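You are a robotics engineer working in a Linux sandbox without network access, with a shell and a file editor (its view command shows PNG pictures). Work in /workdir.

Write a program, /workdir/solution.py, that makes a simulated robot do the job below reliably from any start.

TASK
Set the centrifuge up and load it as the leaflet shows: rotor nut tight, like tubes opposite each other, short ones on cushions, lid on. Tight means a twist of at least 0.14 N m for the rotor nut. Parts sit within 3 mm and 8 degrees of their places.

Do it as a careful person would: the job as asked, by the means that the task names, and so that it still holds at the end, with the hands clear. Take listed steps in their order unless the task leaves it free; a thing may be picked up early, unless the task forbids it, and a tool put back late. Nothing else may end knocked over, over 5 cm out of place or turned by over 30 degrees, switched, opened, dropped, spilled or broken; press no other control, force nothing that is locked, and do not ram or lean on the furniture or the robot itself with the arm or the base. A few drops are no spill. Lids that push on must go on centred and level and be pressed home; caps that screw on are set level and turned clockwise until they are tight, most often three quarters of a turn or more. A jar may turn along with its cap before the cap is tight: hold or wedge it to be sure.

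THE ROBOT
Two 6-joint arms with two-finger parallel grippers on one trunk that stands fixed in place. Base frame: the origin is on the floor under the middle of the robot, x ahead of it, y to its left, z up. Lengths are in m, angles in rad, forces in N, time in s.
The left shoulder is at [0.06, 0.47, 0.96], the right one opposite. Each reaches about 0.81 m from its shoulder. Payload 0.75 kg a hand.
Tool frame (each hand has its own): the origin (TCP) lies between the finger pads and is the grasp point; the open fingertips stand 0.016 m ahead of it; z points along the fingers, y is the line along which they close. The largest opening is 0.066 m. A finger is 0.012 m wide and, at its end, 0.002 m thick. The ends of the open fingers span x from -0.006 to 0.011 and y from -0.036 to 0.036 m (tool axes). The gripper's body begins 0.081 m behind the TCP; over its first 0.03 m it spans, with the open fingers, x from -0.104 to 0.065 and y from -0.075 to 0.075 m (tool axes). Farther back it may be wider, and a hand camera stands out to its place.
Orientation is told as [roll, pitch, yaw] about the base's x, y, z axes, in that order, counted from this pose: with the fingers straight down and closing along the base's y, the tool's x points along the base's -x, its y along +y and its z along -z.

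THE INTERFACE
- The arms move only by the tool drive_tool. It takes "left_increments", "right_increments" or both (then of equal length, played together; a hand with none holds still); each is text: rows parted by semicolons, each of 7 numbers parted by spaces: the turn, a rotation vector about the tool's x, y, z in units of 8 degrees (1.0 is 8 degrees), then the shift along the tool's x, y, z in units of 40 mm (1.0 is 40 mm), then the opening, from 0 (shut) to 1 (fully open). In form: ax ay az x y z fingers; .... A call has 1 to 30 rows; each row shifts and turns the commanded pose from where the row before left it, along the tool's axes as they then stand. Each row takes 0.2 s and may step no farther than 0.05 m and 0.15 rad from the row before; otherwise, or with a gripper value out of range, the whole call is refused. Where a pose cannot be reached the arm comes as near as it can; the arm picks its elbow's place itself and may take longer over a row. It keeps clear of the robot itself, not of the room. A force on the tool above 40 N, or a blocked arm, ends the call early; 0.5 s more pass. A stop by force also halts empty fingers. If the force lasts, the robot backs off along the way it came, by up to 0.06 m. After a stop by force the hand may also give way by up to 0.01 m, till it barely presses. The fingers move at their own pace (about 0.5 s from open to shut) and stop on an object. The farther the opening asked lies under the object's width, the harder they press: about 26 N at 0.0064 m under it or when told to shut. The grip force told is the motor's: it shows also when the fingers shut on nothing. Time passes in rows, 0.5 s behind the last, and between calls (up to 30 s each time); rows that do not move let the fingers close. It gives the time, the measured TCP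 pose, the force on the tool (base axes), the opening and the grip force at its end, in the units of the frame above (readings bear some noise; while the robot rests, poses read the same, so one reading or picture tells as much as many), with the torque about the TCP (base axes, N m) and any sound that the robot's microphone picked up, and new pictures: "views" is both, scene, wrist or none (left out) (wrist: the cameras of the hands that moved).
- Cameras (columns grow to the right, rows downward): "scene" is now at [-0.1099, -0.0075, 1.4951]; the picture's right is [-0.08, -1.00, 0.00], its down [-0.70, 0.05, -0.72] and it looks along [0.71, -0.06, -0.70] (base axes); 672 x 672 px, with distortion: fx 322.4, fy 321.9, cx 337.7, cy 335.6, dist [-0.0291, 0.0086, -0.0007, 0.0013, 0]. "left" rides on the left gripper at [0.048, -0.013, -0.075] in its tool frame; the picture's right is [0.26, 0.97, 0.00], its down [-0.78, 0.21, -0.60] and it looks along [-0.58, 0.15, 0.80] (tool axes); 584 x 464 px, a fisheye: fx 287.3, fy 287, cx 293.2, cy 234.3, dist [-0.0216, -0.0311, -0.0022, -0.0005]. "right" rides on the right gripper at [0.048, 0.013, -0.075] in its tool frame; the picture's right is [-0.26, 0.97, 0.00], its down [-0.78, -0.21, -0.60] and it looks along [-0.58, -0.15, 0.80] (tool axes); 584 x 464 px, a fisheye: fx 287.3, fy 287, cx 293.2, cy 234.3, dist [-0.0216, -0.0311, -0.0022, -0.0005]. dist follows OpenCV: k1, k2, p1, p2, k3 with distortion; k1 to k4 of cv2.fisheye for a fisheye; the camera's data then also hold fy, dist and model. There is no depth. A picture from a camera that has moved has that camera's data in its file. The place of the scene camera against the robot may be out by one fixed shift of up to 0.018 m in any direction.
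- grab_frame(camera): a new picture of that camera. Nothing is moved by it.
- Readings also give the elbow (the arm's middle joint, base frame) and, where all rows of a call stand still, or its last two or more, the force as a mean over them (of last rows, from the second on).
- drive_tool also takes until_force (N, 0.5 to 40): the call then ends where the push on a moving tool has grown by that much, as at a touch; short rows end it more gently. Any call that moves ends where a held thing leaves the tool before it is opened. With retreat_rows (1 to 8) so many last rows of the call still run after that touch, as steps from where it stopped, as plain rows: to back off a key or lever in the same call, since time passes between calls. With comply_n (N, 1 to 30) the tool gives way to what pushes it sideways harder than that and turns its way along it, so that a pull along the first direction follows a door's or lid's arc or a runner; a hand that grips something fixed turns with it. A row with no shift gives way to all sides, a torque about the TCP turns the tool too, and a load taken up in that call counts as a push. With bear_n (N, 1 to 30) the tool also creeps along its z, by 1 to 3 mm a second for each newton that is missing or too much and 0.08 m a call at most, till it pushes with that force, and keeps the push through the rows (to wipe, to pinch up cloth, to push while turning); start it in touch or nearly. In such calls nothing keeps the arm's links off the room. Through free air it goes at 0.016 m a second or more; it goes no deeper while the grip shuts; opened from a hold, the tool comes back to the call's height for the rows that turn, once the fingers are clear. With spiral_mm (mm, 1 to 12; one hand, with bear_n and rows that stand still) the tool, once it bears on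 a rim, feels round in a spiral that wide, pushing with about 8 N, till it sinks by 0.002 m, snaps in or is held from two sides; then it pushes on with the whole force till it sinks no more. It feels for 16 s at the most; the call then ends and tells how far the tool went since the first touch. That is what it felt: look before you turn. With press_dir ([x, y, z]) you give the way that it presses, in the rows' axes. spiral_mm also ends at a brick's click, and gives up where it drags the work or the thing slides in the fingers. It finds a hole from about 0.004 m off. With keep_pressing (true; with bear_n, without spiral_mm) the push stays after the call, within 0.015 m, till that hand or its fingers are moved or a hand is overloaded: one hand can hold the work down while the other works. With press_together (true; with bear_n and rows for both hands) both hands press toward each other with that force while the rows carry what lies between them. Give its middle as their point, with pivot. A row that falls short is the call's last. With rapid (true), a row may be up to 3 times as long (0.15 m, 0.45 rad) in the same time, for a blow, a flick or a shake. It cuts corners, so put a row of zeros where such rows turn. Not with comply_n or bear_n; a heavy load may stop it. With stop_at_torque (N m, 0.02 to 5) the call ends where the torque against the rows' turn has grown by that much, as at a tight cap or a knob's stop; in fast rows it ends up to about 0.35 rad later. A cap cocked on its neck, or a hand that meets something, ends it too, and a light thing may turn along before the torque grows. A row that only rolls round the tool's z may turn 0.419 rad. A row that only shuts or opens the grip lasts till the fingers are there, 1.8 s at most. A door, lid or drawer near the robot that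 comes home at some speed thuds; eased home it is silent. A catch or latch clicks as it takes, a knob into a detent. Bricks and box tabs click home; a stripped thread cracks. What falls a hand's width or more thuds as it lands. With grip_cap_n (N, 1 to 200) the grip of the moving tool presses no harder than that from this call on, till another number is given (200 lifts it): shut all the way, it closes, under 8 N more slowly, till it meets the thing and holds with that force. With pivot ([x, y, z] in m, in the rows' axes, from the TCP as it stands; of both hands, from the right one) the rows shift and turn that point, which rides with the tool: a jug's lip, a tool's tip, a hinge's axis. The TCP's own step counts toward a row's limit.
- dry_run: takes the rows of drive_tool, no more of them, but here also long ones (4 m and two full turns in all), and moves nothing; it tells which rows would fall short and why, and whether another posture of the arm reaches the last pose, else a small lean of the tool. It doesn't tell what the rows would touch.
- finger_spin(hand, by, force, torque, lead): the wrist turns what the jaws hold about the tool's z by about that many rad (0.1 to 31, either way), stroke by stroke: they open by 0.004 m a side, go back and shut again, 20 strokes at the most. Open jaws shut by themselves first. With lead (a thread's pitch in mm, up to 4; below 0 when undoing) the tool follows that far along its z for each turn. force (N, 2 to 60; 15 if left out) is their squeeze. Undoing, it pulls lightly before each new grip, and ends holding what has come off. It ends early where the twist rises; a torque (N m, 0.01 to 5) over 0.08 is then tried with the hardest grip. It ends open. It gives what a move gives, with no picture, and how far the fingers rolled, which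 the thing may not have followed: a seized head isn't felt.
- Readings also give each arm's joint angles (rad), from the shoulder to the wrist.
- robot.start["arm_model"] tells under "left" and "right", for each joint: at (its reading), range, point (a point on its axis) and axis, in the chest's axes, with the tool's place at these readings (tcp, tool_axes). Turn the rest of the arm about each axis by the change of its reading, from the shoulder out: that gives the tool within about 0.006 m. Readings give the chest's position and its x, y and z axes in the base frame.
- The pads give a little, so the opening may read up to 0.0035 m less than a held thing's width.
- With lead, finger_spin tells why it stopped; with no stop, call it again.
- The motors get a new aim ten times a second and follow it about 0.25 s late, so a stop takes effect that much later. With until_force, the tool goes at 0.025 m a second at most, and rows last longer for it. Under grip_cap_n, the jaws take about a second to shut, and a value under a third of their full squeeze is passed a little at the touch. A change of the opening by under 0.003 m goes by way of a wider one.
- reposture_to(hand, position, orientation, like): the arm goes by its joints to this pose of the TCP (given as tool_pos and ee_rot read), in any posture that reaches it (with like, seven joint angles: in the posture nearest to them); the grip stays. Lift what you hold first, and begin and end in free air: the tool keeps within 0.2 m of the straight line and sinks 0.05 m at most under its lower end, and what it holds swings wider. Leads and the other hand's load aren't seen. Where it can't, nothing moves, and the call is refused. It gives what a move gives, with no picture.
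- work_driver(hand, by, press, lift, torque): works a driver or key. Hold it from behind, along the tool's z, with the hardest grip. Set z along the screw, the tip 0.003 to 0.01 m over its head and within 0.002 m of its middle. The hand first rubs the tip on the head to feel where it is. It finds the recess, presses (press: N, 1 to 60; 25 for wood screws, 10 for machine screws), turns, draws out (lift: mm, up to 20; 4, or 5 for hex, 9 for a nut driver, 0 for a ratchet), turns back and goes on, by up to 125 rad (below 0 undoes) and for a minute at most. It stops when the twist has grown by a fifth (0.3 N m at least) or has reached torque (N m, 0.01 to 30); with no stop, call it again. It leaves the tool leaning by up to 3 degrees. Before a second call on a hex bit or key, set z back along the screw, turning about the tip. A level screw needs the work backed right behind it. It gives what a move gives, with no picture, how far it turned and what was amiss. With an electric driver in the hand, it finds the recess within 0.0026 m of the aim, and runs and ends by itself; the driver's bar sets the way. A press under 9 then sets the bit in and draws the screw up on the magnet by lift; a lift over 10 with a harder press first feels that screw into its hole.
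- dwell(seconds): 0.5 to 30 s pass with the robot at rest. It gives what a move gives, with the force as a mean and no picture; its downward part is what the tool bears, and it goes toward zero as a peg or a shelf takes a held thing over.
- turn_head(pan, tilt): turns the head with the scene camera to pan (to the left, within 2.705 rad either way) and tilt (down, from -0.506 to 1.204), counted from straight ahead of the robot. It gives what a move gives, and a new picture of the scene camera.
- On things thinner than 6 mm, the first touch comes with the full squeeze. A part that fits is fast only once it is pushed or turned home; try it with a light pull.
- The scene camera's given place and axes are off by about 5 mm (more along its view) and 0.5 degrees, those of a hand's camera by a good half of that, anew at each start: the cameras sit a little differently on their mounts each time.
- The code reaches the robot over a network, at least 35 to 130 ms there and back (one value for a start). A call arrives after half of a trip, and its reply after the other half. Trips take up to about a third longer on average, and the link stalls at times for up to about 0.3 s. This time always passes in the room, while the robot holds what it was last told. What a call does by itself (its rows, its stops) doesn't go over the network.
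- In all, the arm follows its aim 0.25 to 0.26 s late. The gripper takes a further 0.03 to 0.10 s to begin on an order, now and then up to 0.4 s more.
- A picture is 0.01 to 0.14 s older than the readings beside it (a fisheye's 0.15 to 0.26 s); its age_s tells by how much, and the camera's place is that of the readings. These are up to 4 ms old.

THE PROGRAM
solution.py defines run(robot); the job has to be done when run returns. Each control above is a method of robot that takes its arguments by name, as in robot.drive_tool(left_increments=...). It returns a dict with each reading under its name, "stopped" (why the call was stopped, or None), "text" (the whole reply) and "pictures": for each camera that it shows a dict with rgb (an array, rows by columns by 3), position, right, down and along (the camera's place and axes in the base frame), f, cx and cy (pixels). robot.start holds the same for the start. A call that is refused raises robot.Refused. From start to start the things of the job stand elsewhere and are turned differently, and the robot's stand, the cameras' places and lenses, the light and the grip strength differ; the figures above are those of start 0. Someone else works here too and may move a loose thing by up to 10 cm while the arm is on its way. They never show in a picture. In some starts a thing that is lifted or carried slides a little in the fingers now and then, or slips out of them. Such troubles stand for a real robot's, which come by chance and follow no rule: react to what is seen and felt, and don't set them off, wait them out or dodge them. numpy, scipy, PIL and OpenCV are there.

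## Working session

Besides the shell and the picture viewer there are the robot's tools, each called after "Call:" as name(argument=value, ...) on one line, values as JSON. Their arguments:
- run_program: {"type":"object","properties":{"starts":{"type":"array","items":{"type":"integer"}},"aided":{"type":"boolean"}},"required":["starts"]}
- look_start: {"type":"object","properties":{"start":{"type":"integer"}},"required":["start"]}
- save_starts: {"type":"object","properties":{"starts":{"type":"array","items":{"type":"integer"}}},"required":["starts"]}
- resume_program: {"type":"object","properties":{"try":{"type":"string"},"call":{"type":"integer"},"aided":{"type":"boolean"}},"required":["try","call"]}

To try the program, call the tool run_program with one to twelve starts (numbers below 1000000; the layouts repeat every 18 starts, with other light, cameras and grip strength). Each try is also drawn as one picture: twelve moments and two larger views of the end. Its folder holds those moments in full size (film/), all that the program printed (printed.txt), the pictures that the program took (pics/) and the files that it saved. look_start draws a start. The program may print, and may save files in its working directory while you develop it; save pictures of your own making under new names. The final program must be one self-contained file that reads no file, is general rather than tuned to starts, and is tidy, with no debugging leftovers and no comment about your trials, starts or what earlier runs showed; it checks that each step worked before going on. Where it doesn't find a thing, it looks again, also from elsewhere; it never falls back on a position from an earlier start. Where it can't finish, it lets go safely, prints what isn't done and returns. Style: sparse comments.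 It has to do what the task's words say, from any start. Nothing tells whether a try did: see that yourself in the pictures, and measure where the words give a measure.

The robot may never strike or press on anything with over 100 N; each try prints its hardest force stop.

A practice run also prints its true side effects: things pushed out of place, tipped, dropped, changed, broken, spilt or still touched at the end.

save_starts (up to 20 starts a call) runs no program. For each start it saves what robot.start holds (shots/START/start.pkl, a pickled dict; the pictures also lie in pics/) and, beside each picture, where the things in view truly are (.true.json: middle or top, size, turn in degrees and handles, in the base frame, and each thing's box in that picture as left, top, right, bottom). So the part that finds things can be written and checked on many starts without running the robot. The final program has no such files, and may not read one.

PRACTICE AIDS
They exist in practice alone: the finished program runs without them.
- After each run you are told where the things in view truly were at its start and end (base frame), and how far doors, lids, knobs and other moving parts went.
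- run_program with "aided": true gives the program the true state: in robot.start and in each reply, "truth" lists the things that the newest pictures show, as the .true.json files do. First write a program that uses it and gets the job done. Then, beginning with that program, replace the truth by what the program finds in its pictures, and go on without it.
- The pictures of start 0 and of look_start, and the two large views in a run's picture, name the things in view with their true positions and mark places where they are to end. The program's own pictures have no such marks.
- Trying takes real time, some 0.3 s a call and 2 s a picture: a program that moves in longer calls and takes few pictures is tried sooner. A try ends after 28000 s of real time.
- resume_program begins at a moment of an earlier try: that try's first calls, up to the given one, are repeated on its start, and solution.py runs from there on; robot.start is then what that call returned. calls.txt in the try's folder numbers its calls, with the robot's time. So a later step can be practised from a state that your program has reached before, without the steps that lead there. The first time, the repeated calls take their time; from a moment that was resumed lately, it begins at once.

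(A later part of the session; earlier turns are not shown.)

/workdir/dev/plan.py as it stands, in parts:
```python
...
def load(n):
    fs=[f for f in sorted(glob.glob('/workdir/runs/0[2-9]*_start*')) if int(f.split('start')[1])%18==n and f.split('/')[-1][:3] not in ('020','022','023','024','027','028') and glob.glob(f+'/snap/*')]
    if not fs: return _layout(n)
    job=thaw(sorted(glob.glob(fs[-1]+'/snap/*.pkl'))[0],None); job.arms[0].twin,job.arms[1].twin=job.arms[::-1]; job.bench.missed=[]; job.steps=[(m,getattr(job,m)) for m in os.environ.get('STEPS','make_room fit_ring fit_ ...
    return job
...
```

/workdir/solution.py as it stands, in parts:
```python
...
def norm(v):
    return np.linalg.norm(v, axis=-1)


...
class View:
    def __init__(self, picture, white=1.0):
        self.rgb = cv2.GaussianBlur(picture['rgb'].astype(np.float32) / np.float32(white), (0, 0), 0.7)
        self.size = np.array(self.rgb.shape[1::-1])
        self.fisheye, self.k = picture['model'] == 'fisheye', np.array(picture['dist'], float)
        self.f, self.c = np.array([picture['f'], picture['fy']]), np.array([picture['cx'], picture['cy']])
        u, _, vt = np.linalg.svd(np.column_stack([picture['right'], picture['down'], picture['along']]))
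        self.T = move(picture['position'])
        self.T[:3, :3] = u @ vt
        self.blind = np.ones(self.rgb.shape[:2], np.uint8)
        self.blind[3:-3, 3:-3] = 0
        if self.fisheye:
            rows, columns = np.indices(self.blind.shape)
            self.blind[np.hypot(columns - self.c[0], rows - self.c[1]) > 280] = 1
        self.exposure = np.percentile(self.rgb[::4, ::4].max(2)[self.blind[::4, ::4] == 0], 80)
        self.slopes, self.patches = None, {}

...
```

View /workdir/v/a.png

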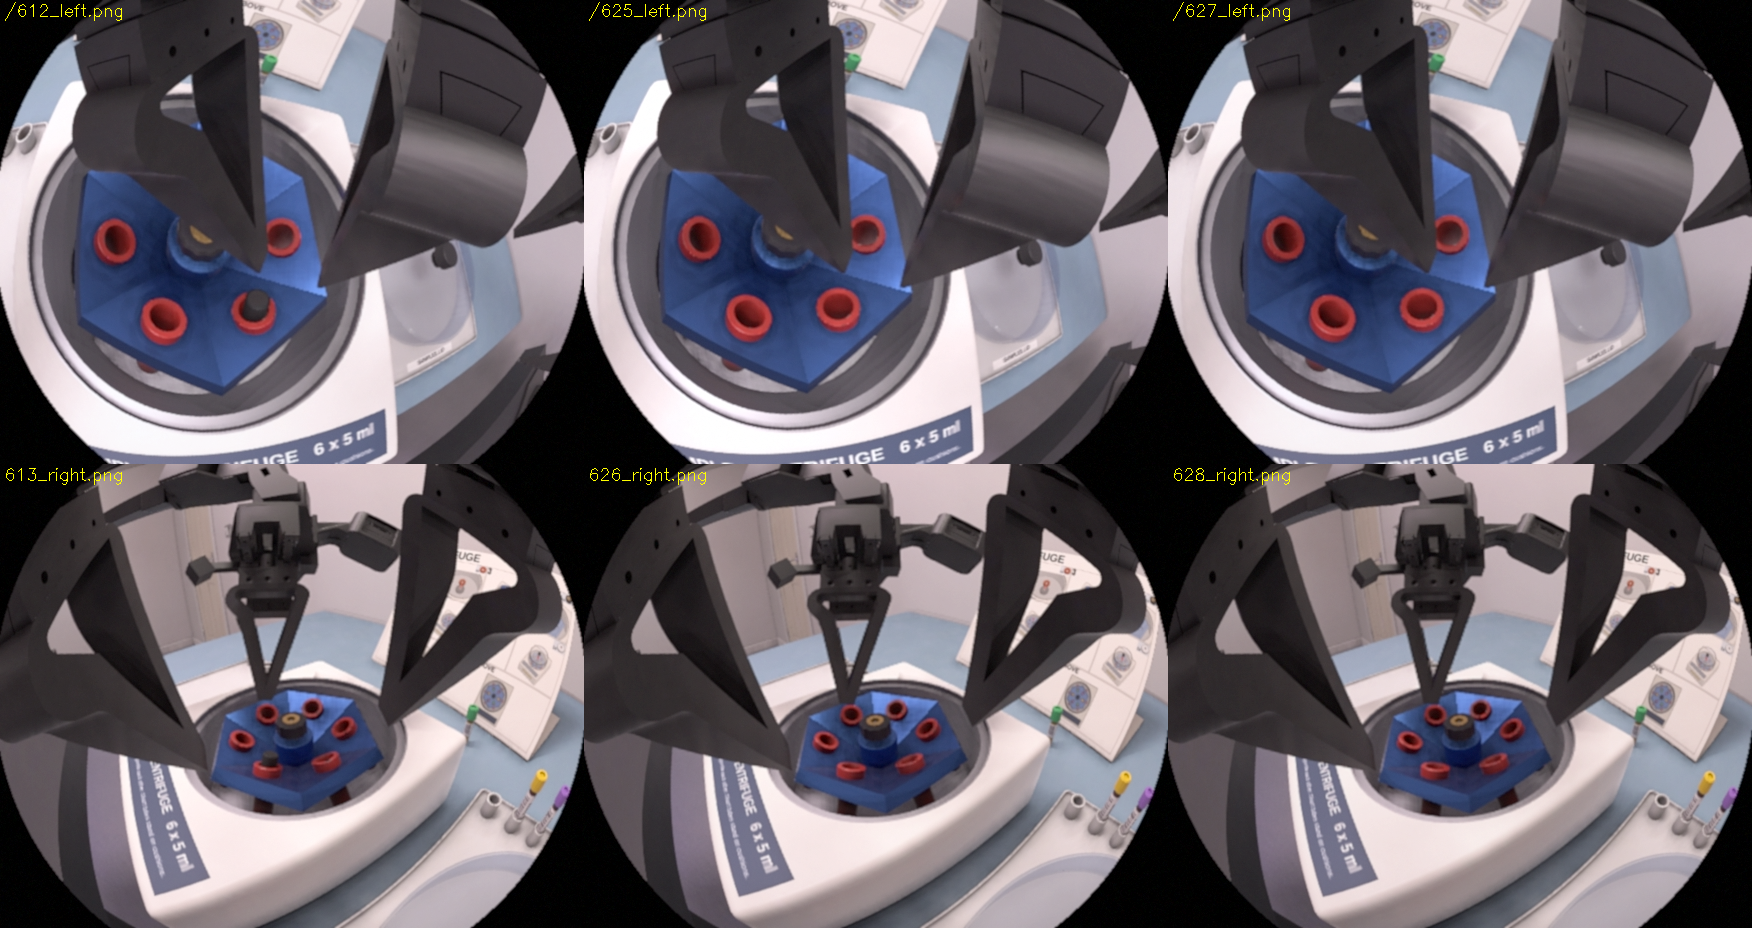

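Call:
run_program(starts=[224,225,226,227,228,229,230,231,232,233], aided=false)

```text
start 224: the program ran to its end; ended at 1246 s after 886 calls; force stops 0; side effects: none; picture: runs/041_start224/film.png
truly, at the start (base frame, m): centrifuge middle [0.423, -0.015, 0.794], turned -87.0 degrees; damper ring middle [0.565, 0.503, 0.745], turned -7.0 degrees; rotor middle [0.44, 0.285, 0.767], turned -90.0 degrees; tube sleeve middle [0.651, 0.138, 0.773], turned -103.0 degrees; yellow-capped tube middle [0.555, -0.228, 0.785], turned -87.0 degrees; tube sleeve middle [0.439, 0.149, 0.777], turned -8.0 degrees; purple-capped tube middle [0.561, -0.348, 0.785], turned -87.0 degrees; tube sleeve middle [0.537, 0.169, 0.777], turned 119.0 degrees; tube cushion middle [0.261, 0.22, 0.75], turned 29.0 degrees; short green-capped tube middle [0.541, -0.549, 0.771], turned -114.0 degrees; tube sleeve middle [0.616, 0.192, 0.773], turned 167.0 degrees; yellow-capped tube middle [0.559, -0.308, 0.785], turned -87.0 degrees; tube sleeve middle [0.607, 0.33, 0.773], turned -84.0 degrees; purple-capped tube middle [0.557, -0.268, 0.785], turned -87.0 degrees; tube sleeve middle [0.517, 0.433, 0.773], turned 31.0 degrees; short green-capped tube middle [0.62, -0.163, 0.771], turned 143.0 degrees
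truly, at the end (base frame, m): centrifuge middle [0.422, -0.016, 0.794], turned -87.0 degrees; rotor middle [0.447, -0.015, 0.815], turned 155.0 degrees; tube sleeve middle [0.394, -0.051, 0.806], turned -84.0 degrees; yellow-capped tube middle [0.395, 0.01, 0.815], turned -101.0 degrees; tube sleeve middle [0.505, -0.042, 0.806], turned 19.0 degrees; purple-capped tube middle [0.399, -0.047, 0.815], turned 36.0 degrees; tube sleeve middle [0.441, 0.049, 0.806], turned 62.0 degrees; short green-capped tube middle [0.442, 0.038, 0.824], turned -36.0 degrees; tube sleeve middle [0.499, 0.022, 0.806], turned 120.0 degrees; yellow-capped tube middle [0.499, -0.039, 0.816], turned 13.0 degrees; tube sleeve middle [0.452, -0.079, 0.806], turned -159.0 degrees; purple-capped tube middle [0.494, 0.018, 0.815], turned -51.0 degrees; tube sleeve middle [0.389, 0.013, 0.806], turned -111.0 degrees; short green-capped tube middle [0.451, -0.067, 0.824], turned 167.0 degrees; centrifuge lid middle [0.448, -0.013, 0.864], turned -67.0 degrees; rotor nut middle [0.447, -0.015, 0.841], turned -19.0 degrees
the lid does not sit right
The centrifuge is set up and loaded.

start 225: the program ran to its end; ended at 1253 s after 887 calls; force stops 0; side effects: none; picture: runs/041_start225/film.png
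truly, at the start (base frame, m): centrifuge middle [0.405, -0.143, 0.794], turned -87.0 degrees; damper ring middle [0.628, -0.034, 0.745], turned -59.0 degrees; rotor middle [0.44, 0.185, 0.767], turned -90.0 degrees; tube sleeve middle [0.34, 0.075, 0.777], turned -112.0 degrees; yellow-capped tube middle [0.563, -0.355, 0.785], turned -90.0 degrees; tube sleeve middle [0.294, 0.131, 0.777], turned 135.0 degrees; purple-capped tube middle [0.563, -0.475, 0.785], turned -90.0 degrees; tube sleeve middle [0.632, 0.066, 0.773], turned 5.0 degrees; tube cushion middle [0.458, 0.329, 0.75], turned -71.0 degrees; short green-capped tube middle [0.66, -0.263, 0.771], turned -81.0 degrees; tube sleeve middle [0.406, 0.333, 0.773], turned -55.0 degrees; yellow-capped tube middle [0.563, -0.435, 0.785], turned -90.0 degrees; tube sleeve middle [0.497, 0.371, 0.773], turned 81.0 degrees; purple-capped tube middle [0.563, -0.395, 0.785], turned -90.0 degrees; tube sleeve middle [0.489, 0.02, 0.773], turned -132.0 degrees; tube cushion middle [0.434, 0.054, 0.754], turned 163.0 degrees
truly, at the end (base frame, m): centrifuge middle [0.366, -0.142, 0.794], turned -84.0 degrees; rotor middle [0.391, -0.139, 0.815], turned -26.0 degrees; tube sleeve middle [0.448, -0.167, 0.806], turned -62.0 degrees; yellow-capped tube middle [0.442, -0.164, 0.816], turned 11.0 degrees; tube sleeve middle [0.396, -0.203, 0.806], turned 147.0 degrees; purple-capped tube middle [0.343, -0.171, 0.815], turned -56.0 degrees; tube sleeve middle [0.338, -0.175, 0.806], turned 15.0 degrees; short green-capped tube middle [0.395, -0.191, 0.824], turned -31.0 degrees; tube sleeve middle [0.386, -0.075, 0.806], turned 19.0 degrees; yellow-capped tube middle [0.339, -0.114, 0.815], turned -45.0 degrees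; tube sleeve middle [0.333, -0.111, 0.806], turned -81.0 degrees; purple-capped tube middle [0.438, -0.106, 0.815], turned 84.0 degrees; tube sleeve middle [0.443, -0.103, 0.806], turned -132.0 degrees; short green-capped tube middle [0.387, -0.087, 0.824], turned -53.0 degrees; centrifuge lid middle [0.392, -0.138, 0.864], turned -53.0 degrees; rotor nut middle [0.391, -0.139, 0.841], turned -103.0 degrees
The centrifuge is set up and loaded.

start 226: the program ran to its end; ended at 1140 s after 831 calls; force stops 0; side effects: none; picture: runs/041_start226/film.png
truly, at the start (base frame, m): centrifuge middle [0.418, -0.049, 0.794], turned -89.0 degrees; damper ring middle [0.425, 0.156, 0.749], turned 82.0 degrees; rotor middle [0.44, 0.285, 0.767], turned -90.0 degrees; tube sleeve middle [0.651, 0.319, 0.773], turned 32.0 degrees; yellow-capped tube middle [0.563, -0.255, 0.785], turned -90.0 degrees; tube sleeve middle [0.402, 0.428, 0.773], turned -148.0 degrees; purple-capped tube middle [0.563, -0.375, 0.785], turned -90.0 degrees; tube sleeve middle [0.646, 0.126, 0.773], turned 85.0 degrees; tube cushion middle [0.561, 0.216, 0.754], turned -113.0 degrees; short green-capped tube middle [0.607, -0.4, 0.771], turned -92.0 degrees; tube sleeve middle [0.359, 0.171, 0.777], turned 83.0 degrees; yellow-capped tube middle [0.563, -0.335, 0.785], turned -90.0 degrees; tube sleeve middle [0.648, 0.26, 0.773], turned 41.0 degrees; purple-capped tube middle [0.563, -0.295, 0.785], turned -90.0 degrees; tube sleeve middle [0.663, -0.098, 0.773], turned 170.0 degrees; tube cushion middle [0.613, 0.417, 0.75], turned -153.0 degrees
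truly, at the end (base frame, m): centrifuge middle [0.418, -0.049, 0.794], turned -89.0 degrees; rotor middle [0.444, -0.048, 0.815], turned -27.0 degrees; tube sleeve middle [0.448, -0.112, 0.806], turned -35.0 degrees; yellow-capped tube middle [0.392, -0.023, 0.815], turned -104.0 degrees; tube sleeve middle [0.44, 0.016, 0.806], turned 36.0 degrees; purple-capped tube middle [0.492, -0.017, 0.815], turned 67.0 degrees; tube sleeve middle [0.39, -0.083, 0.806], turned 90.0 degrees; short green-capped tube middle [0.44, 0.004, 0.824], turned -149.0 degrees; tube sleeve middle [0.501, -0.077, 0.806], turned 94.0 degrees; yellow-capped tube middle [0.495, -0.074, 0.815], turned 12.0 degrees; tube sleeve middle [0.497, -0.013, 0.806], turned -25.0 degrees; purple-capped tube middle [0.396, -0.079, 0.815], turned 20.0 degrees; tube sleeve middle [0.387, -0.019, 0.806], turned 131.0 degrees; short green-capped tube middle [0.447, -0.1, 0.824], turned 7.0 degrees; centrifuge lid middle [0.444, -0.047, 0.864], turned -72.0 degrees; rotor nut middle [0.443, -0.048, 0.841], turned 18.0 degrees
the rotor slipped out of the fingers
the sleeve slipped out of the fingers
the lid does not sit right
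The centrifuge is set up and loaded.

start 227: the program ran to its end; ended at 1423 s after 1013 calls; force stops 0; side effects: none; picture: runs/041_start227/film.png
truly, at the start (base frame, m): centrifuge middle [0.45, 0.056, 0.794], turned -90.0 degrees; damper ring middle [0.7, 0.436, 0.745], turned 109.0 degrees; rotor middle [0.44, 0.385, 0.767], turned -90.0 degrees; tube sleeve middle [0.265, 0.337, 0.773], turned 113.0 degrees; yellow-capped tube middle [0.563, -0.155, 0.785], turned -90.0 degrees; tube sleeve middle [0.308, 0.46, 0.777], turned -46.0 degrees; purple-capped tube middle [0.563, -0.275, 0.785], turned -90.0 degrees; tube sleeve middle [0.358, 0.495, 0.773], turned 143.0 degrees; tube cushion middle [0.309, 0.377, 0.754], turned 8.0 degrees; short green-capped tube middle [0.656, 0.075, 0.771], turned -55.0 degrees; tube sleeve middle [0.625, 0.241, 0.773], turned 107.0 degrees; yellow-capped tube middle [0.563, -0.235, 0.785], turned -90.0 degrees; tube sleeve middle [0.472, 0.216, 0.773], turned 102.0 degrees; purple-capped tube middle [0.563, -0.195, 0.785], turned -90.0 degrees; tube sleeve middle [0.668, -0.048, 0.773], turned -170.0 degrees; tube cushion middle [0.29, 0.254, 0.754], turned -140.0 degrees
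truly, at the end (base frame, m): centrifuge middle [0.442, 0.056, 0.794], turned -87.0 degrees; rotor middle [0.467, 0.058, 0.815], turned -148.0 degrees; tube sleeve middle [0.41, 0.088, 0.806], turned -152.0 degrees; yellow-capped tube middle [0.464, 0.115, 0.815], turned -30.0 degrees; tube sleeve middle [0.464, 0.122, 0.806], turned 4.0 degrees; purple-capped tube middle [0.416, 0.084, 0.815], turned -125.0 degrees; tube sleeve middle [0.523, 0.028, 0.806], turned -5.0 degrees; short green-capped tube middle [0.423, 0.03, 0.824], turned -65.0 degrees; tube sleeve middle [0.521, 0.092, 0.806], turned 11.0 degrees; yellow-capped tube middle [0.469, 0.0, 0.815], turned -128.0 degrees; tube sleeve middle [0.412, 0.024, 0.806], turned 154.0 degrees; purple-capped tube middle [0.517, 0.031, 0.815], turned 5.0 degrees; tube sleeve middle [0.469, -0.006, 0.806], turned -148.0 degrees; short green-capped tube middle [0.511, 0.085, 0.824], turned -6.0 degrees; centrifuge lid middle [0.466, 0.057, 0.864], turned 21.0 degrees; rotor nut middle [0.467, 0.058, 0.841], turned 150.0 degrees
the sleeve is not where it was
the lid slipped out of the fingers
The centrifuge is set up and loaded.

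start 228: the program ran to its end; ended at 1351 s after 803 calls; force stops 0; side effects: none; picture: runs/041_start228/film.png
truly, at the start (base frame, m): centrifuge middle [0.42, -0.052, 0.794], turned -89.0 degrees; damper ring middle [0.465, 0.428, 0.745], turned 14.0 degrees; rotor middle [0.413, 0.264, 0.767], turned -90.0 degrees; tube sleeve middle [0.671, 0.371, 0.773], turned 115.0 degrees; yellow-capped tube middle [0.555, -0.256, 0.785], turned -88.0 degrees; tube sleeve middle [0.636, 0.081, 0.773], turned 87.0 degrees; purple-capped tube middle [0.56, -0.376, 0.785], turned -88.0 degrees; tube sleeve middle [0.627, 0.004, 0.773], turned 100.0 degrees; tube cushion middle [0.52, 0.158, 0.754], turned -122.0 degrees; short green-capped tube middle [0.607, -0.274, 0.771], turned -156.0 degrees; tube sleeve middle [0.651, 0.303, 0.773], turned 87.0 degrees; yellow-capped tube middle [0.558, -0.336, 0.785], turned -88.0 degrees; tube sleeve middle [0.689, 0.232, 0.773], turned -17.0 degrees; purple-capped tube middle [0.556, -0.296, 0.785], turned -88.0 degrees; tube sleeve middle [0.594, 0.353, 0.773], turned 154.0 degrees; tube cushion middle [0.518, 0.226, 0.754], turned -86.0 degrees
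truly, at the end (base frame, m): centrifuge middle [0.403, -0.052, 0.794], turned -89.0 degrees; rotor middle [0.428, -0.051, 0.815], turned 153.0 degrees; tube sleeve middle [0.431, -0.115, 0.806], turned 26.0 degrees; yellow-capped tube middle [0.555, -0.256, 0.785], turned -88.0 degrees; tube sleeve middle [0.374, -0.086, 0.806], turned 109.0 degrees; purple-capped tube middle [0.56, -0.376, 0.785], turned -88.0 degrees; tube sleeve middle [0.658, 0.002, 0.75], turned 118.0 degrees; tube cushion middle [0.52, 0.158, 0.754], turned -122.0 degrees; short green-capped tube middle [0.607, -0.274, 0.771], turned -156.0 degrees; tube sleeve middle [0.371, -0.022, 0.806], turned 25.0 degrees; yellow-capped tube middle [0.558, -0.336, 0.785], turned -88.0 degrees; tube sleeve middle [0.481, -0.017, 0.806], turned -90.0 degrees; purple-capped tube middle [0.556, -0.296, 0.785], turned -88.0 degrees; tube sleeve middle [0.484, -0.081, 0.806], turned 136.0 degrees; tube cushion middle [0.518, 0.226, 0.754], turned -86.0 degrees; short green-capped tube middle [0.616, -0.444, 0.771], turned 81.0 degrees
the fingers missed the sleeve
no hand can get at the sleeve
no hand can get at the sleeve
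no hand can get at the sleeve
no hand can get at the sleeve
no hand can get at the sleeve
no hand can get at the sleeve
no hand can get at the sleeve
no hand can get at the sleeve
no hand can get at the sleeve
no hand can get at the sleeve
no hand can get at the sleeve
no hand can get at the sleeve
no hand can get at the sleeve
no hand can get at the sleeve
no hand can get at the sleeve
no hand can get at the sleeve
no hand can get at the sleeve
no hand can get at the sleeve
no hand can get at the sleeve
Stopped: no hand can get at the sleeve
Not done: sleeves, cushions, tubes, lid, centrifuge back in its place

start 229: the program ran to its end; ended at 1315 s after 973 calls; force stops 0; side effects: none; picture: runs/041_start229/film.png
truly, at the start (base frame, m): centrifuge middle [0.44, -0.052, 0.794], turned -91.0 degrees; damper ring middle [0.302, 0.23, 0.749], turned -5.0 degrees; rotor middle [0.44, 0.285, 0.767], turned -90.0 degrees; tube sleeve middle [0.658, 0.071, 0.773], turned -129.0 degrees; yellow-capped tube middle [0.563, -0.255, 0.785], turned -90.0 degrees; tube sleeve middle [0.488, 0.118, 0.773], turned 10.0 degrees; purple-capped tube middle [0.563, -0.375, 0.785], turned -90.0 degrees; tube sleeve middle [0.675, 0.257, 0.773], turned 172.0 degrees; tube cushion middle [0.441, 0.419, 0.75], turned 76.0 degrees; short green-capped tube middle [0.632, -0.415, 0.771], turned -88.0 degrees; tube sleeve middle [0.322, 0.365, 0.777], turned 80.0 degrees; yellow-capped tube middle [0.563, -0.335, 0.785], turned -90.0 degrees; tube sleeve middle [0.556, 0.442, 0.773], turned -143.0 degrees; purple-capped tube middle [0.563, -0.295, 0.785], turned -90.0 degrees; tube sleeve middle [0.657, -0.013, 0.773], turned 119.0 degrees; tube cushion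 middle [0.616, 0.096, 0.75], turned -159.0 degrees
truly, at the end (base frame, m): centrifuge middle [0.403, -0.051, 0.794], turned -88.0 degrees; rotor middle [0.428, -0.051, 0.815], turned 151.0 degrees; tube sleeve middle [0.373, -0.084, 0.806], turned -102.0 degrees; yellow-capped tube middle [0.478, -0.078, 0.815], turned 5.0 degrees; tube sleeve middle [0.429, -0.115, 0.806], turned -46.0 degrees; purple-capped tube middle [0.379, -0.081, 0.816], turned -149.0 degrees; tube sleeve middle [0.483, -0.017, 0.806], turned 110.0 degrees; short green-capped tube middle [0.429, -0.103, 0.824], turned -39.0 degrees; tube sleeve middle [0.426, 0.013, 0.806], turned 146.0 degrees; yellow-capped tube middle [0.377, -0.023, 0.815], turned -91.0 degrees; tube sleeve middle [0.484, -0.081, 0.806], turned -155.0 degrees; purple-capped tube middle [0.477, -0.021, 0.816], turned 68.0 degrees; tube sleeve middle [0.372, -0.02, 0.806], turned -8.0 degrees; short green-capped tube middle [0.427, 0.001, 0.824], turned -151.0 degrees; centrifuge lid middle [0.429, -0.05, 0.864], turned -52.0 degrees; rotor nut middle [0.428, -0.05, 0.841], turned 87.0 degrees
the lid does not sit right
the lid does not sit right
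The centrifuge is set up and loaded.

start 230: the program ran to its end; ended at 1068 s after 764 calls; force stops 0; side effects: none; picture: runs/041_start230/film.png
truly, at the start (base frame, m): centrifuge middle [0.422, -0.034, 0.794], turned -85.0 degrees; damper ring middle [0.487, 0.429, 0.745], turned 27.0 degrees; rotor middle [0.425, 0.279, 0.767], turned -88.0 degrees; tube sleeve middle [0.645, 0.221, 0.773], turned 41.0 degrees; yellow-capped tube middle [0.563, -0.255, 0.785], turned -90.0 degrees; tube sleeve middle [0.302, 0.253, 0.777], turned 20.0 degrees; purple-capped tube middle [0.563, -0.375, 0.785], turned -90.0 degrees; tube sleeve middle [0.319, 0.383, 0.773], turned -16.0 degrees; tube cushion middle [0.6, 0.314, 0.746], turned 94.0 degrees; short green-capped tube middle [0.671, -0.165, 0.771], turned 49.0 degrees; tube sleeve middle [0.617, 0.38, 0.773], turned -167.0 degrees; yellow-capped tube middle [0.563, -0.335, 0.785], turned -90.0 degrees; tube sleeve middle [0.312, 0.154, 0.777], turned -104.0 degrees; purple-capped tube middle [0.563, -0.295, 0.785], turned -90.0 degrees; tube sleeve middle [0.654, 0.16, 0.773], turned 112.0 degrees; tube cushion middle [0.274, 0.349, 0.754], turned 69.0 degrees
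truly, at the end (base frame, m): centrifuge middle [0.422, -0.034, 0.794], turned -85.0 degrees; rotor middle [0.447, -0.032, 0.815], turned 158.0 degrees; tube sleeve middle [0.497, 0.008, 0.806], turned -58.0 degrees; yellow-capped tube middle [0.394, -0.011, 0.815], turned -71.0 degrees; tube sleeve middle [0.438, 0.031, 0.806], turned -105.0 degrees; purple-capped tube middle [0.402, -0.067, 0.815], turned 28.0 degrees; tube sleeve middle [0.507, -0.056, 0.806], turned 38.0 degrees; short green-capped tube middle [0.44, 0.02, 0.824], turned -40.0 degrees; tube sleeve middle [0.457, -0.095, 0.806], turned 141.0 degrees; yellow-capped tube middle [0.501, -0.053, 0.815], turned 13.0 degrees; tube sleeve middle [0.388, -0.008, 0.806], turned -142.0 degrees; purple-capped tube middle [0.492, 0.004, 0.816], turned -48.0 degrees; tube sleeve middle [0.397, -0.071, 0.806], turned 130.0 degrees; short green-capped tube middle [0.455, -0.084, 0.824], turned 68.0 degrees; centrifuge lid middle [0.448, -0.032, 0.864], turned 37.0 degrees; rotor nut middle [0.447, -0.032, 0.841], turned -91.0 degrees
the lid is not where it was
The centrifuge is set up and loaded.

start 231: the program ran to its end; ended at 1527 s after 1088 calls; force stops 0; side effects: none; picture: runs/041_start231/film.png
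truly, at the start (base frame, m): centrifuge middle [0.435, -0.025, 0.794], turned -90.0 degrees; rotor middle [0.372, 0.443, 0.763], turned 87.0 degrees; tube sleeve middle [0.531, 0.208, 0.777], turned -44.0 degrees; yellow-capped tube middle [0.561, -0.251, 0.785], turned -94.0 degrees; tube sleeve middle [0.626, 0.262, 0.773], turned -144.0 degrees; purple-capped tube middle [0.553, -0.37, 0.785], turned -94.0 degrees; tube sleeve middle [0.704, 0.32, 0.773], turned -127.0 degrees; tube cushion middle [0.652, 0.351, 0.75], turned 92.0 degrees; short green-capped tube middle [0.642, -0.108, 0.771], turned -151.0 degrees; tube sleeve middle [0.627, 0.086, 0.773], turned 40.0 degrees; yellow-capped tube middle [0.556, -0.33, 0.785], turned -94.0 degrees; tube sleeve middle [0.485, 0.238, 0.777], turned -98.0 degrees; purple-capped tube middle [0.559, -0.291, 0.785], turned -94.0 degrees; tube sleeve middle [0.363, 0.145, 0.777], turned 69.0 degrees; tube cushion middle [0.311, 0.163, 0.754], turned 154.0 degrees; short green-capped tube middle [0.637, -0.349, 0.771], turned 9.0 degrees
truly, at the end (base frame, m): centrifuge middle [0.426, -0.03, 0.794], turned -92.0 degrees; rotor middle [0.451, -0.031, 0.815], turned -90.0 degrees; tube sleeve middle [0.506, 0.001, 0.806], turned -122.0 degrees; yellow-capped tube middle [0.451, -0.089, 0.815], turned -110.0 degrees; tube sleeve middle [0.395, -0.063, 0.806], turned -127.0 degrees; purple-capped tube middle [0.5, -0.06, 0.815], turned 11.0 degrees; tube sleeve middle [0.45, 0.033, 0.806], turned -152.0 degrees; short green-capped tube middle [0.406, -0.057, 0.824], turned -134.0 degrees; tube sleeve middle [0.395, 0.0, 0.806], turned 16.0 degrees; yellow-capped tube middle [0.45, 0.026, 0.815], turned -154.0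 degrees; tube sleeve middle [0.506, -0.063, 0.806], turned -118.0 degrees; purple-capped tube middle [0.4, -0.003, 0.816], turned -98.0 degrees; tube sleeve middle [0.451, -0.095, 0.806], turned 28.0 degrees; short green-capped tube middle [0.496, -0.005, 0.824], turned 160.0 degrees; centrifuge lid middle [0.449, -0.031, 0.864], turned 21.0 degrees; rotor nut middle [0.451, -0.031, 0.841], turned 132.0 degrees
the rotor nut is not where it was
the lid does not sit right
the lid does not sit right
The centrifuge is set up and loaded.

start 232: the program ran to its end; ended at 1367 s after 987 calls; force stops 3, the hardest at 40 N; side effects: none; picture: runs/041_start232/film.png
truly, at the start (base frame, m): centrifuge middle [0.416, -0.026, 0.794], turned -90.0 degrees; rotor middle [0.433, 0.278, 0.767], turned -89.0 degrees; tube sleeve middle [0.611, 0.205, 0.773], turned 176.0 degrees; yellow-capped tube middle [0.556, -0.258, 0.785], turned -89.0 degrees; tube sleeve middle [0.436, 0.42, 0.773], turned 149.0 degrees; purple-capped tube middle [0.557, -0.378, 0.785], turned -89.0 degrees; tube sleeve middle [0.312, 0.277, 0.777], turned -172.0 degrees; tube cushion middle [0.514, 0.428, 0.75], turned -73.0 degrees; short green-capped tube middle [0.646, -0.02, 0.771], turned 173.0 degrees; tube sleeve middle [0.631, 0.404, 0.773], turned -80.0 degrees; yellow-capped tube middle [0.557, -0.338, 0.785], turned -89.0 degrees; tube sleeve middle [0.694, 0.337, 0.773], turned -54.0 degrees; purple-capped tube middle [0.557, -0.298, 0.785], turned -89.0 degrees; tube sleeve middle [0.629, 0.122, 0.773], turned 99.0 degrees; tube cushion middle [0.559, 0.458, 0.75], turned -168.0 degrees; short green-capped tube middle [0.602, -0.194, 0.771], turned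 132.0 degrees
truly, at the end (base frame, m): centrifuge middle [0.386, -0.035, 0.794], turned -84.0 degrees; rotor middle [0.411, -0.032, 0.815], turned -144.0 degrees; tube sleeve middle [0.359, -0.069, 0.806], turned -162.0 degrees; yellow-capped tube middle [0.417, -0.089, 0.815], turned -94.0 degrees; tube sleeve middle [0.418, -0.095, 0.806], turned 79.0 degrees; purple-capped tube middle [0.464, -0.055, 0.816], turned 15.0 degrees; tube sleeve middle [0.405, 0.032, 0.806], turned 45.0 degrees; short green-capped tube middle [0.454, -0.001, 0.824], turned -113.0 degrees; tube sleeve middle [0.47, -0.058, 0.806], turned -101.0 degrees; yellow-capped tube middle [0.405, 0.026, 0.816], turned -147.0 degrees; tube sleeve middle [0.353, -0.006, 0.806], turned -59.0 degrees; purple-capped tube middle [0.359, -0.008, 0.816], turned -79.0 degrees; tube sleeve middle [0.463, 0.006, 0.806], turned 103.0 degrees; short green-capped tube middle [0.369, -0.062, 0.824], turned -180.0 degrees; centrifuge lid middle [0.412, -0.031, 0.864], turned -140.0 degrees; rotor nut middle [0.411, -0.032, 0.841], turned 122.0 degrees
the rotor nut is not where it was
The centrifuge is set up and loaded.

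start 233: the program ran to its end; ended at 1528 s after 1111 calls; force stops 1, the hardest at 40 N; side effects: none; picture: runs/041_start233/film.png
truly, at the start (base frame, m): centrifuge middle [0.417, 0.075, 0.794], turned -96.0 degrees; damper ring middle [0.594, 0.521, 0.745], turned 25.0 degrees; rotor middle [0.44, 0.385, 0.767], turned -90.0 degrees; tube sleeve middle [0.66, 0.289, 0.773], turned -49.0 degrees; yellow-capped tube middle [0.563, -0.155, 0.785], turned -90.0 degrees; tube sleeve middle [0.458, 0.552, 0.773], turned -35.0 degrees; purple-capped tube middle [0.563, -0.275, 0.785], turned -90.0 degrees; tube sleeve middle [0.389, 0.513, 0.773], turned -158.0 degrees; tube cushion middle [0.481, 0.281, 0.754], turned -105.0 degrees; short green-capped tube middle [0.645, 0.197, 0.771], turned 132.0 degrees; tube sleeve middle [0.637, 0.39, 0.773], turned 86.0 degrees; yellow-capped tube middle [0.563, -0.235, 0.785], turned -90.0 degrees; tube sleeve middle [0.325, 0.26, 0.777], turned -95.0 degrees; purple-capped tube middle [0.563, -0.195, 0.785], turned -90.0 degrees; tube sleeve middle [0.658, -0.009, 0.773], turned 109.0 degrees; tube cushion middle [0.259, 0.263, 0.75], turned -95.0 degrees
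truly, at the end (base frame, m): centrifuge middle [0.39, 0.075, 0.794], turned -92.0 degrees; rotor middle [0.414, 0.074, 0.815], turned -153.0 degrees; tube sleeve middle [0.361, 0.11, 0.806], turned -87.0 degrees; yellow-capped tube middle [0.417, 0.132, 0.815], turned -17.0 degrees; tube sleeve middle [0.411, 0.011, 0.806], turned -1.0 degrees; purple-capped tube middle [0.462, 0.043, 0.815], turned -76.0 degrees; tube sleeve middle [0.468, 0.039, 0.806], turned -59.0 degrees; short green-capped tube middle [0.368, 0.051, 0.824], turned 124.0 degrees; tube sleeve middle [0.418, 0.138, 0.806], turned 25.0 degrees; yellow-capped tube middle [0.411, 0.017, 0.815], turned 8.0 degrees; tube sleeve middle [0.357, 0.046, 0.806], turned -33.0 degrees; purple-capped tube middle [0.367, 0.106, 0.815], turned -26.0 degrees; tube sleeve middle [0.472, 0.103, 0.806], turned 31.0 degrees; short green-capped tube middle [0.462, 0.098, 0.824], turned 117.0 degrees; centrifuge lid middle [0.413, 0.074, 0.864], turned 13.0 degrees; rotor nut middle [0.415, 0.074, 0.841], turned -71.0 degrees
the damper ring does not sit right
the yellow tube is not where it was
The centrifuge is set up and loaded.
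```

```bash
cd /workdir && cmp solution.py dev/final_041.py && echo same; python3 - <<'EOF'
import cv2, numpy as np, glob, json
fs=sorted(glob.glob('/workdir/runs/041_start228/pics/*_*t.png'), key=lambda f:int(f.split('/')[-1].split('_')[0]))
P=np.array([0.64,0.003,0.76]); near=[]
for f in fs:
    j=json.load(open(f[:-4]+'.json')); d=P-np.array(j['position'])
    if np.linalg.norm(d)<0.25 and d@np.array(j['along'])/np.linalg.norm(d)>0.8: near.append(f)
print([f.split('/')[-1] for f in near])
ims=[]
for f in near[:8]:
    im=cv2.imread(f); im=(255*(im/255.)**(1/1.3)).astype(np.uint8)[::-1,::-1].copy(); im=cv2.resize(im,None,fx=0.8,fy=0.8); cv2.putText(im,f.split('/')[-1],(4,16),0,0.55,(0,255,255),1); ims.append(im)
while len(ims)%4: ims.append(0*ims[0])
cv2.imwrite('v/a.png',np.vstack([np.hstack(ims[i:i+4]) for i in range(0,len(ims),4)]))
ims=[]
for s in range(224,234):
    im=cv2.imread(sorted(glob.glob('/workdir/runs/041_start%d/film/*.png'%s))[-1]); h,w=im.shape[:2]
    im=cv2.resize(im[int(.22*h):int(.72*h),int(.05*w):int(.95*w)],(500,278)); cv2.putText(im,str(s),(4,16),0,0.55,(0,255,255),1); ims.append(im)
ims+=[0*ims[0]]*2
cv2.imwrite('v/b.png',np.vstack([np.hstack(ims[i:i+4]) for i in range(0,12,4)]))
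EOF
```

```text
same
[]Traceback (most recent call last):
  File "<stdin>", line 12, in <module>
    return _nx.concatenate(arrs, 0, dtype=dtype, casting=casting)
           ~~~~~~~~~~~~~~~^^^^^^^^^^^^^^^^^^^^^^^^^^^^^^^^^^^^^^^
ValueError: need at least one array to concatenate
```

View /workdir/v/a.png

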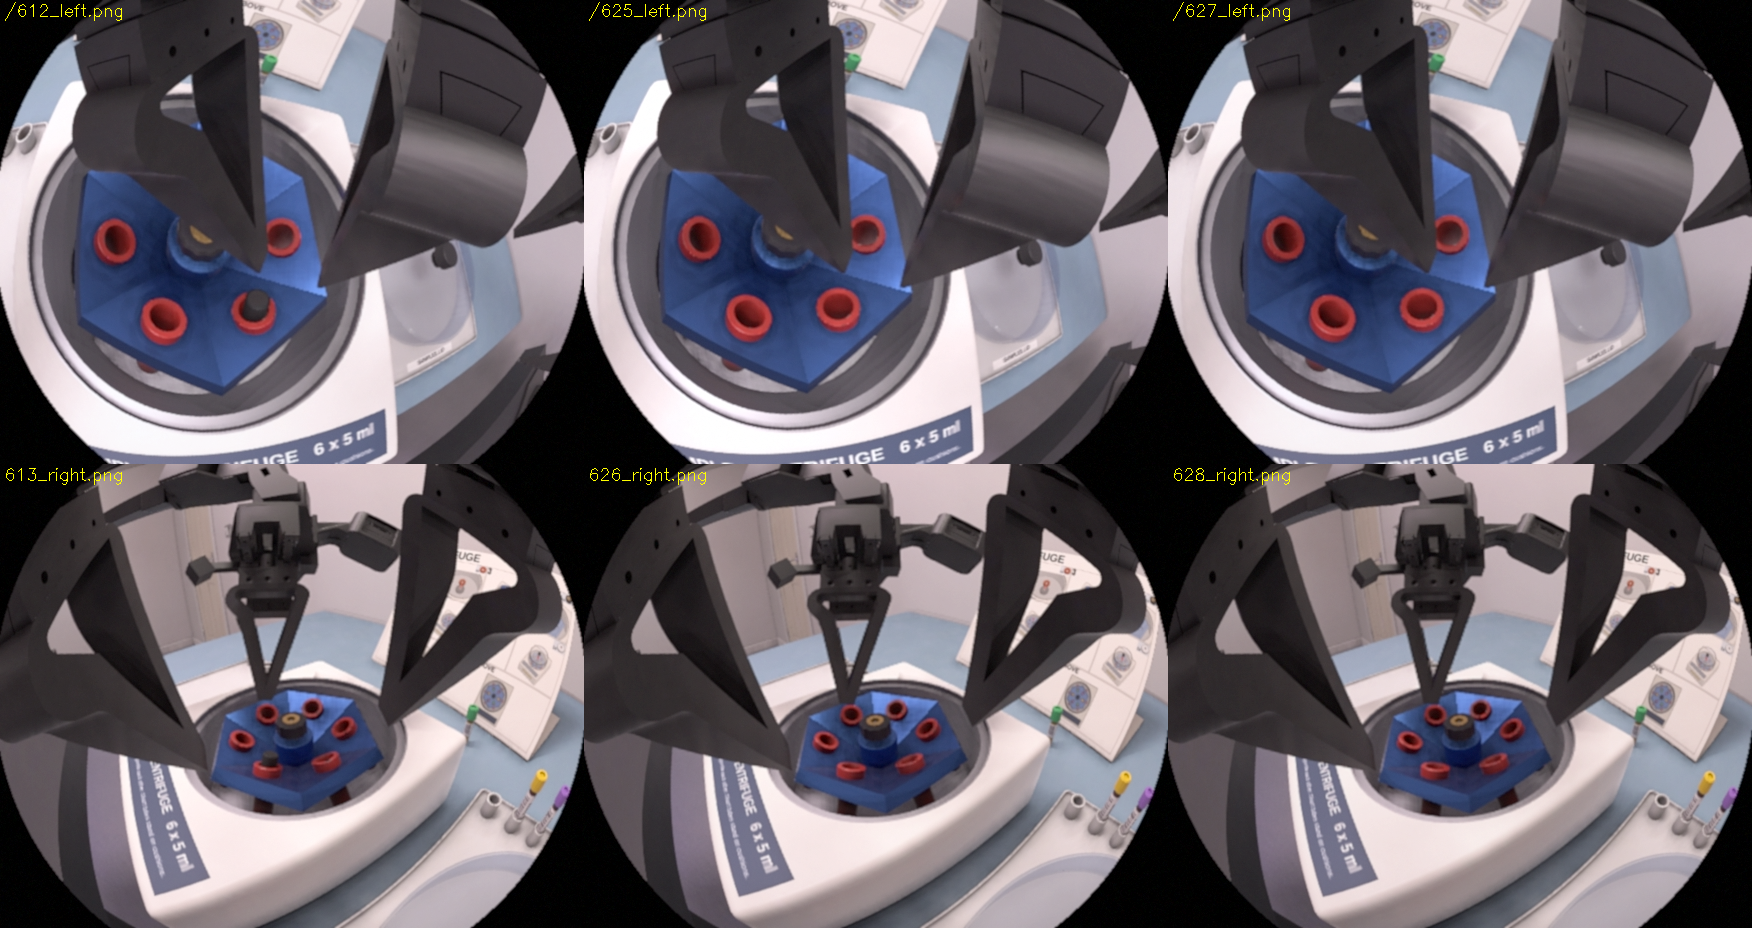

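View /workdir/v/b.png

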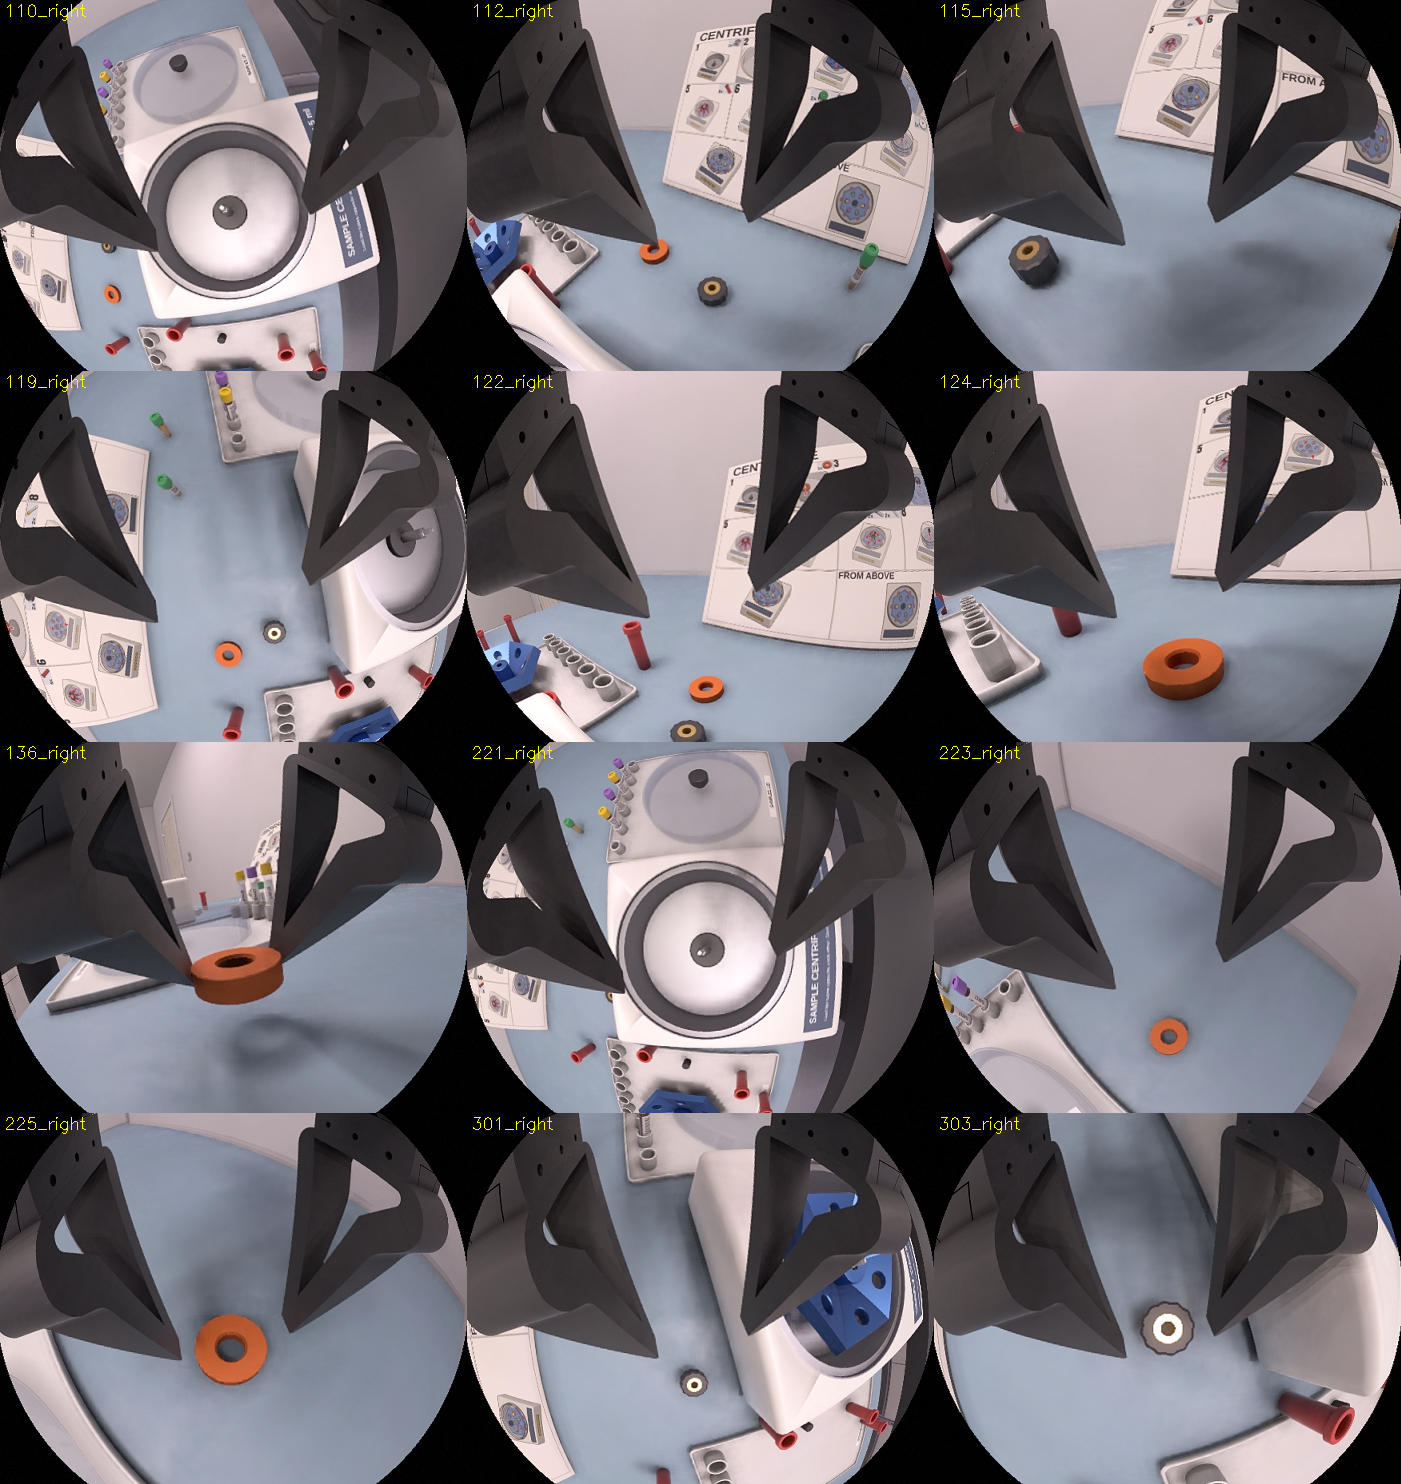

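```bash
cd /workdir && rm -f v/a.png v/b.png; python3 - <<'EOF'
import cv2, numpy as np, glob, json
ims=[]
for s in range(224,234):
    im=cv2.imread(sorted(glob.glob('/workdir/runs/041_start%d/film/*.png'%s))[-1]); h,w=im.shape[:2]
    im=cv2.resize(im[int(.22*h):int(.72*h),int(.05*w):int(.95*w)],(500,278)); cv2.putText(im,str(s),(4,16),0,0.55,(0,255,255),1); ims.append(im)
ims+=[0*ims[0]]*2
cv2.imwrite('v/b.png',np.vstack([np.hstack(ims[i:i+4]) for i in range(0,12,4)]))
fs=sorted(glob.glob('/workdir/runs/041_start228/pics/*.png'), key=lambda f:int(f.split('/')[-1].split('_')[0]))
print(len(fs), [f.split('/')[-1][:-4] for f in fs if 'scene' not in f][-150::6])
EOF
```

```text
258 ['522_left', '535_left', '547_left', '561_right', '575_left', '588_left', '600_left', '614_right', '629_left', '642_left', '654_left', '668_right', '682_left', '694_left', '707_left', '721_right', '735_left', '747_left', '760_left', '774_right', '788_left', '801_left', '814_left', '828_right', '842_left']
```

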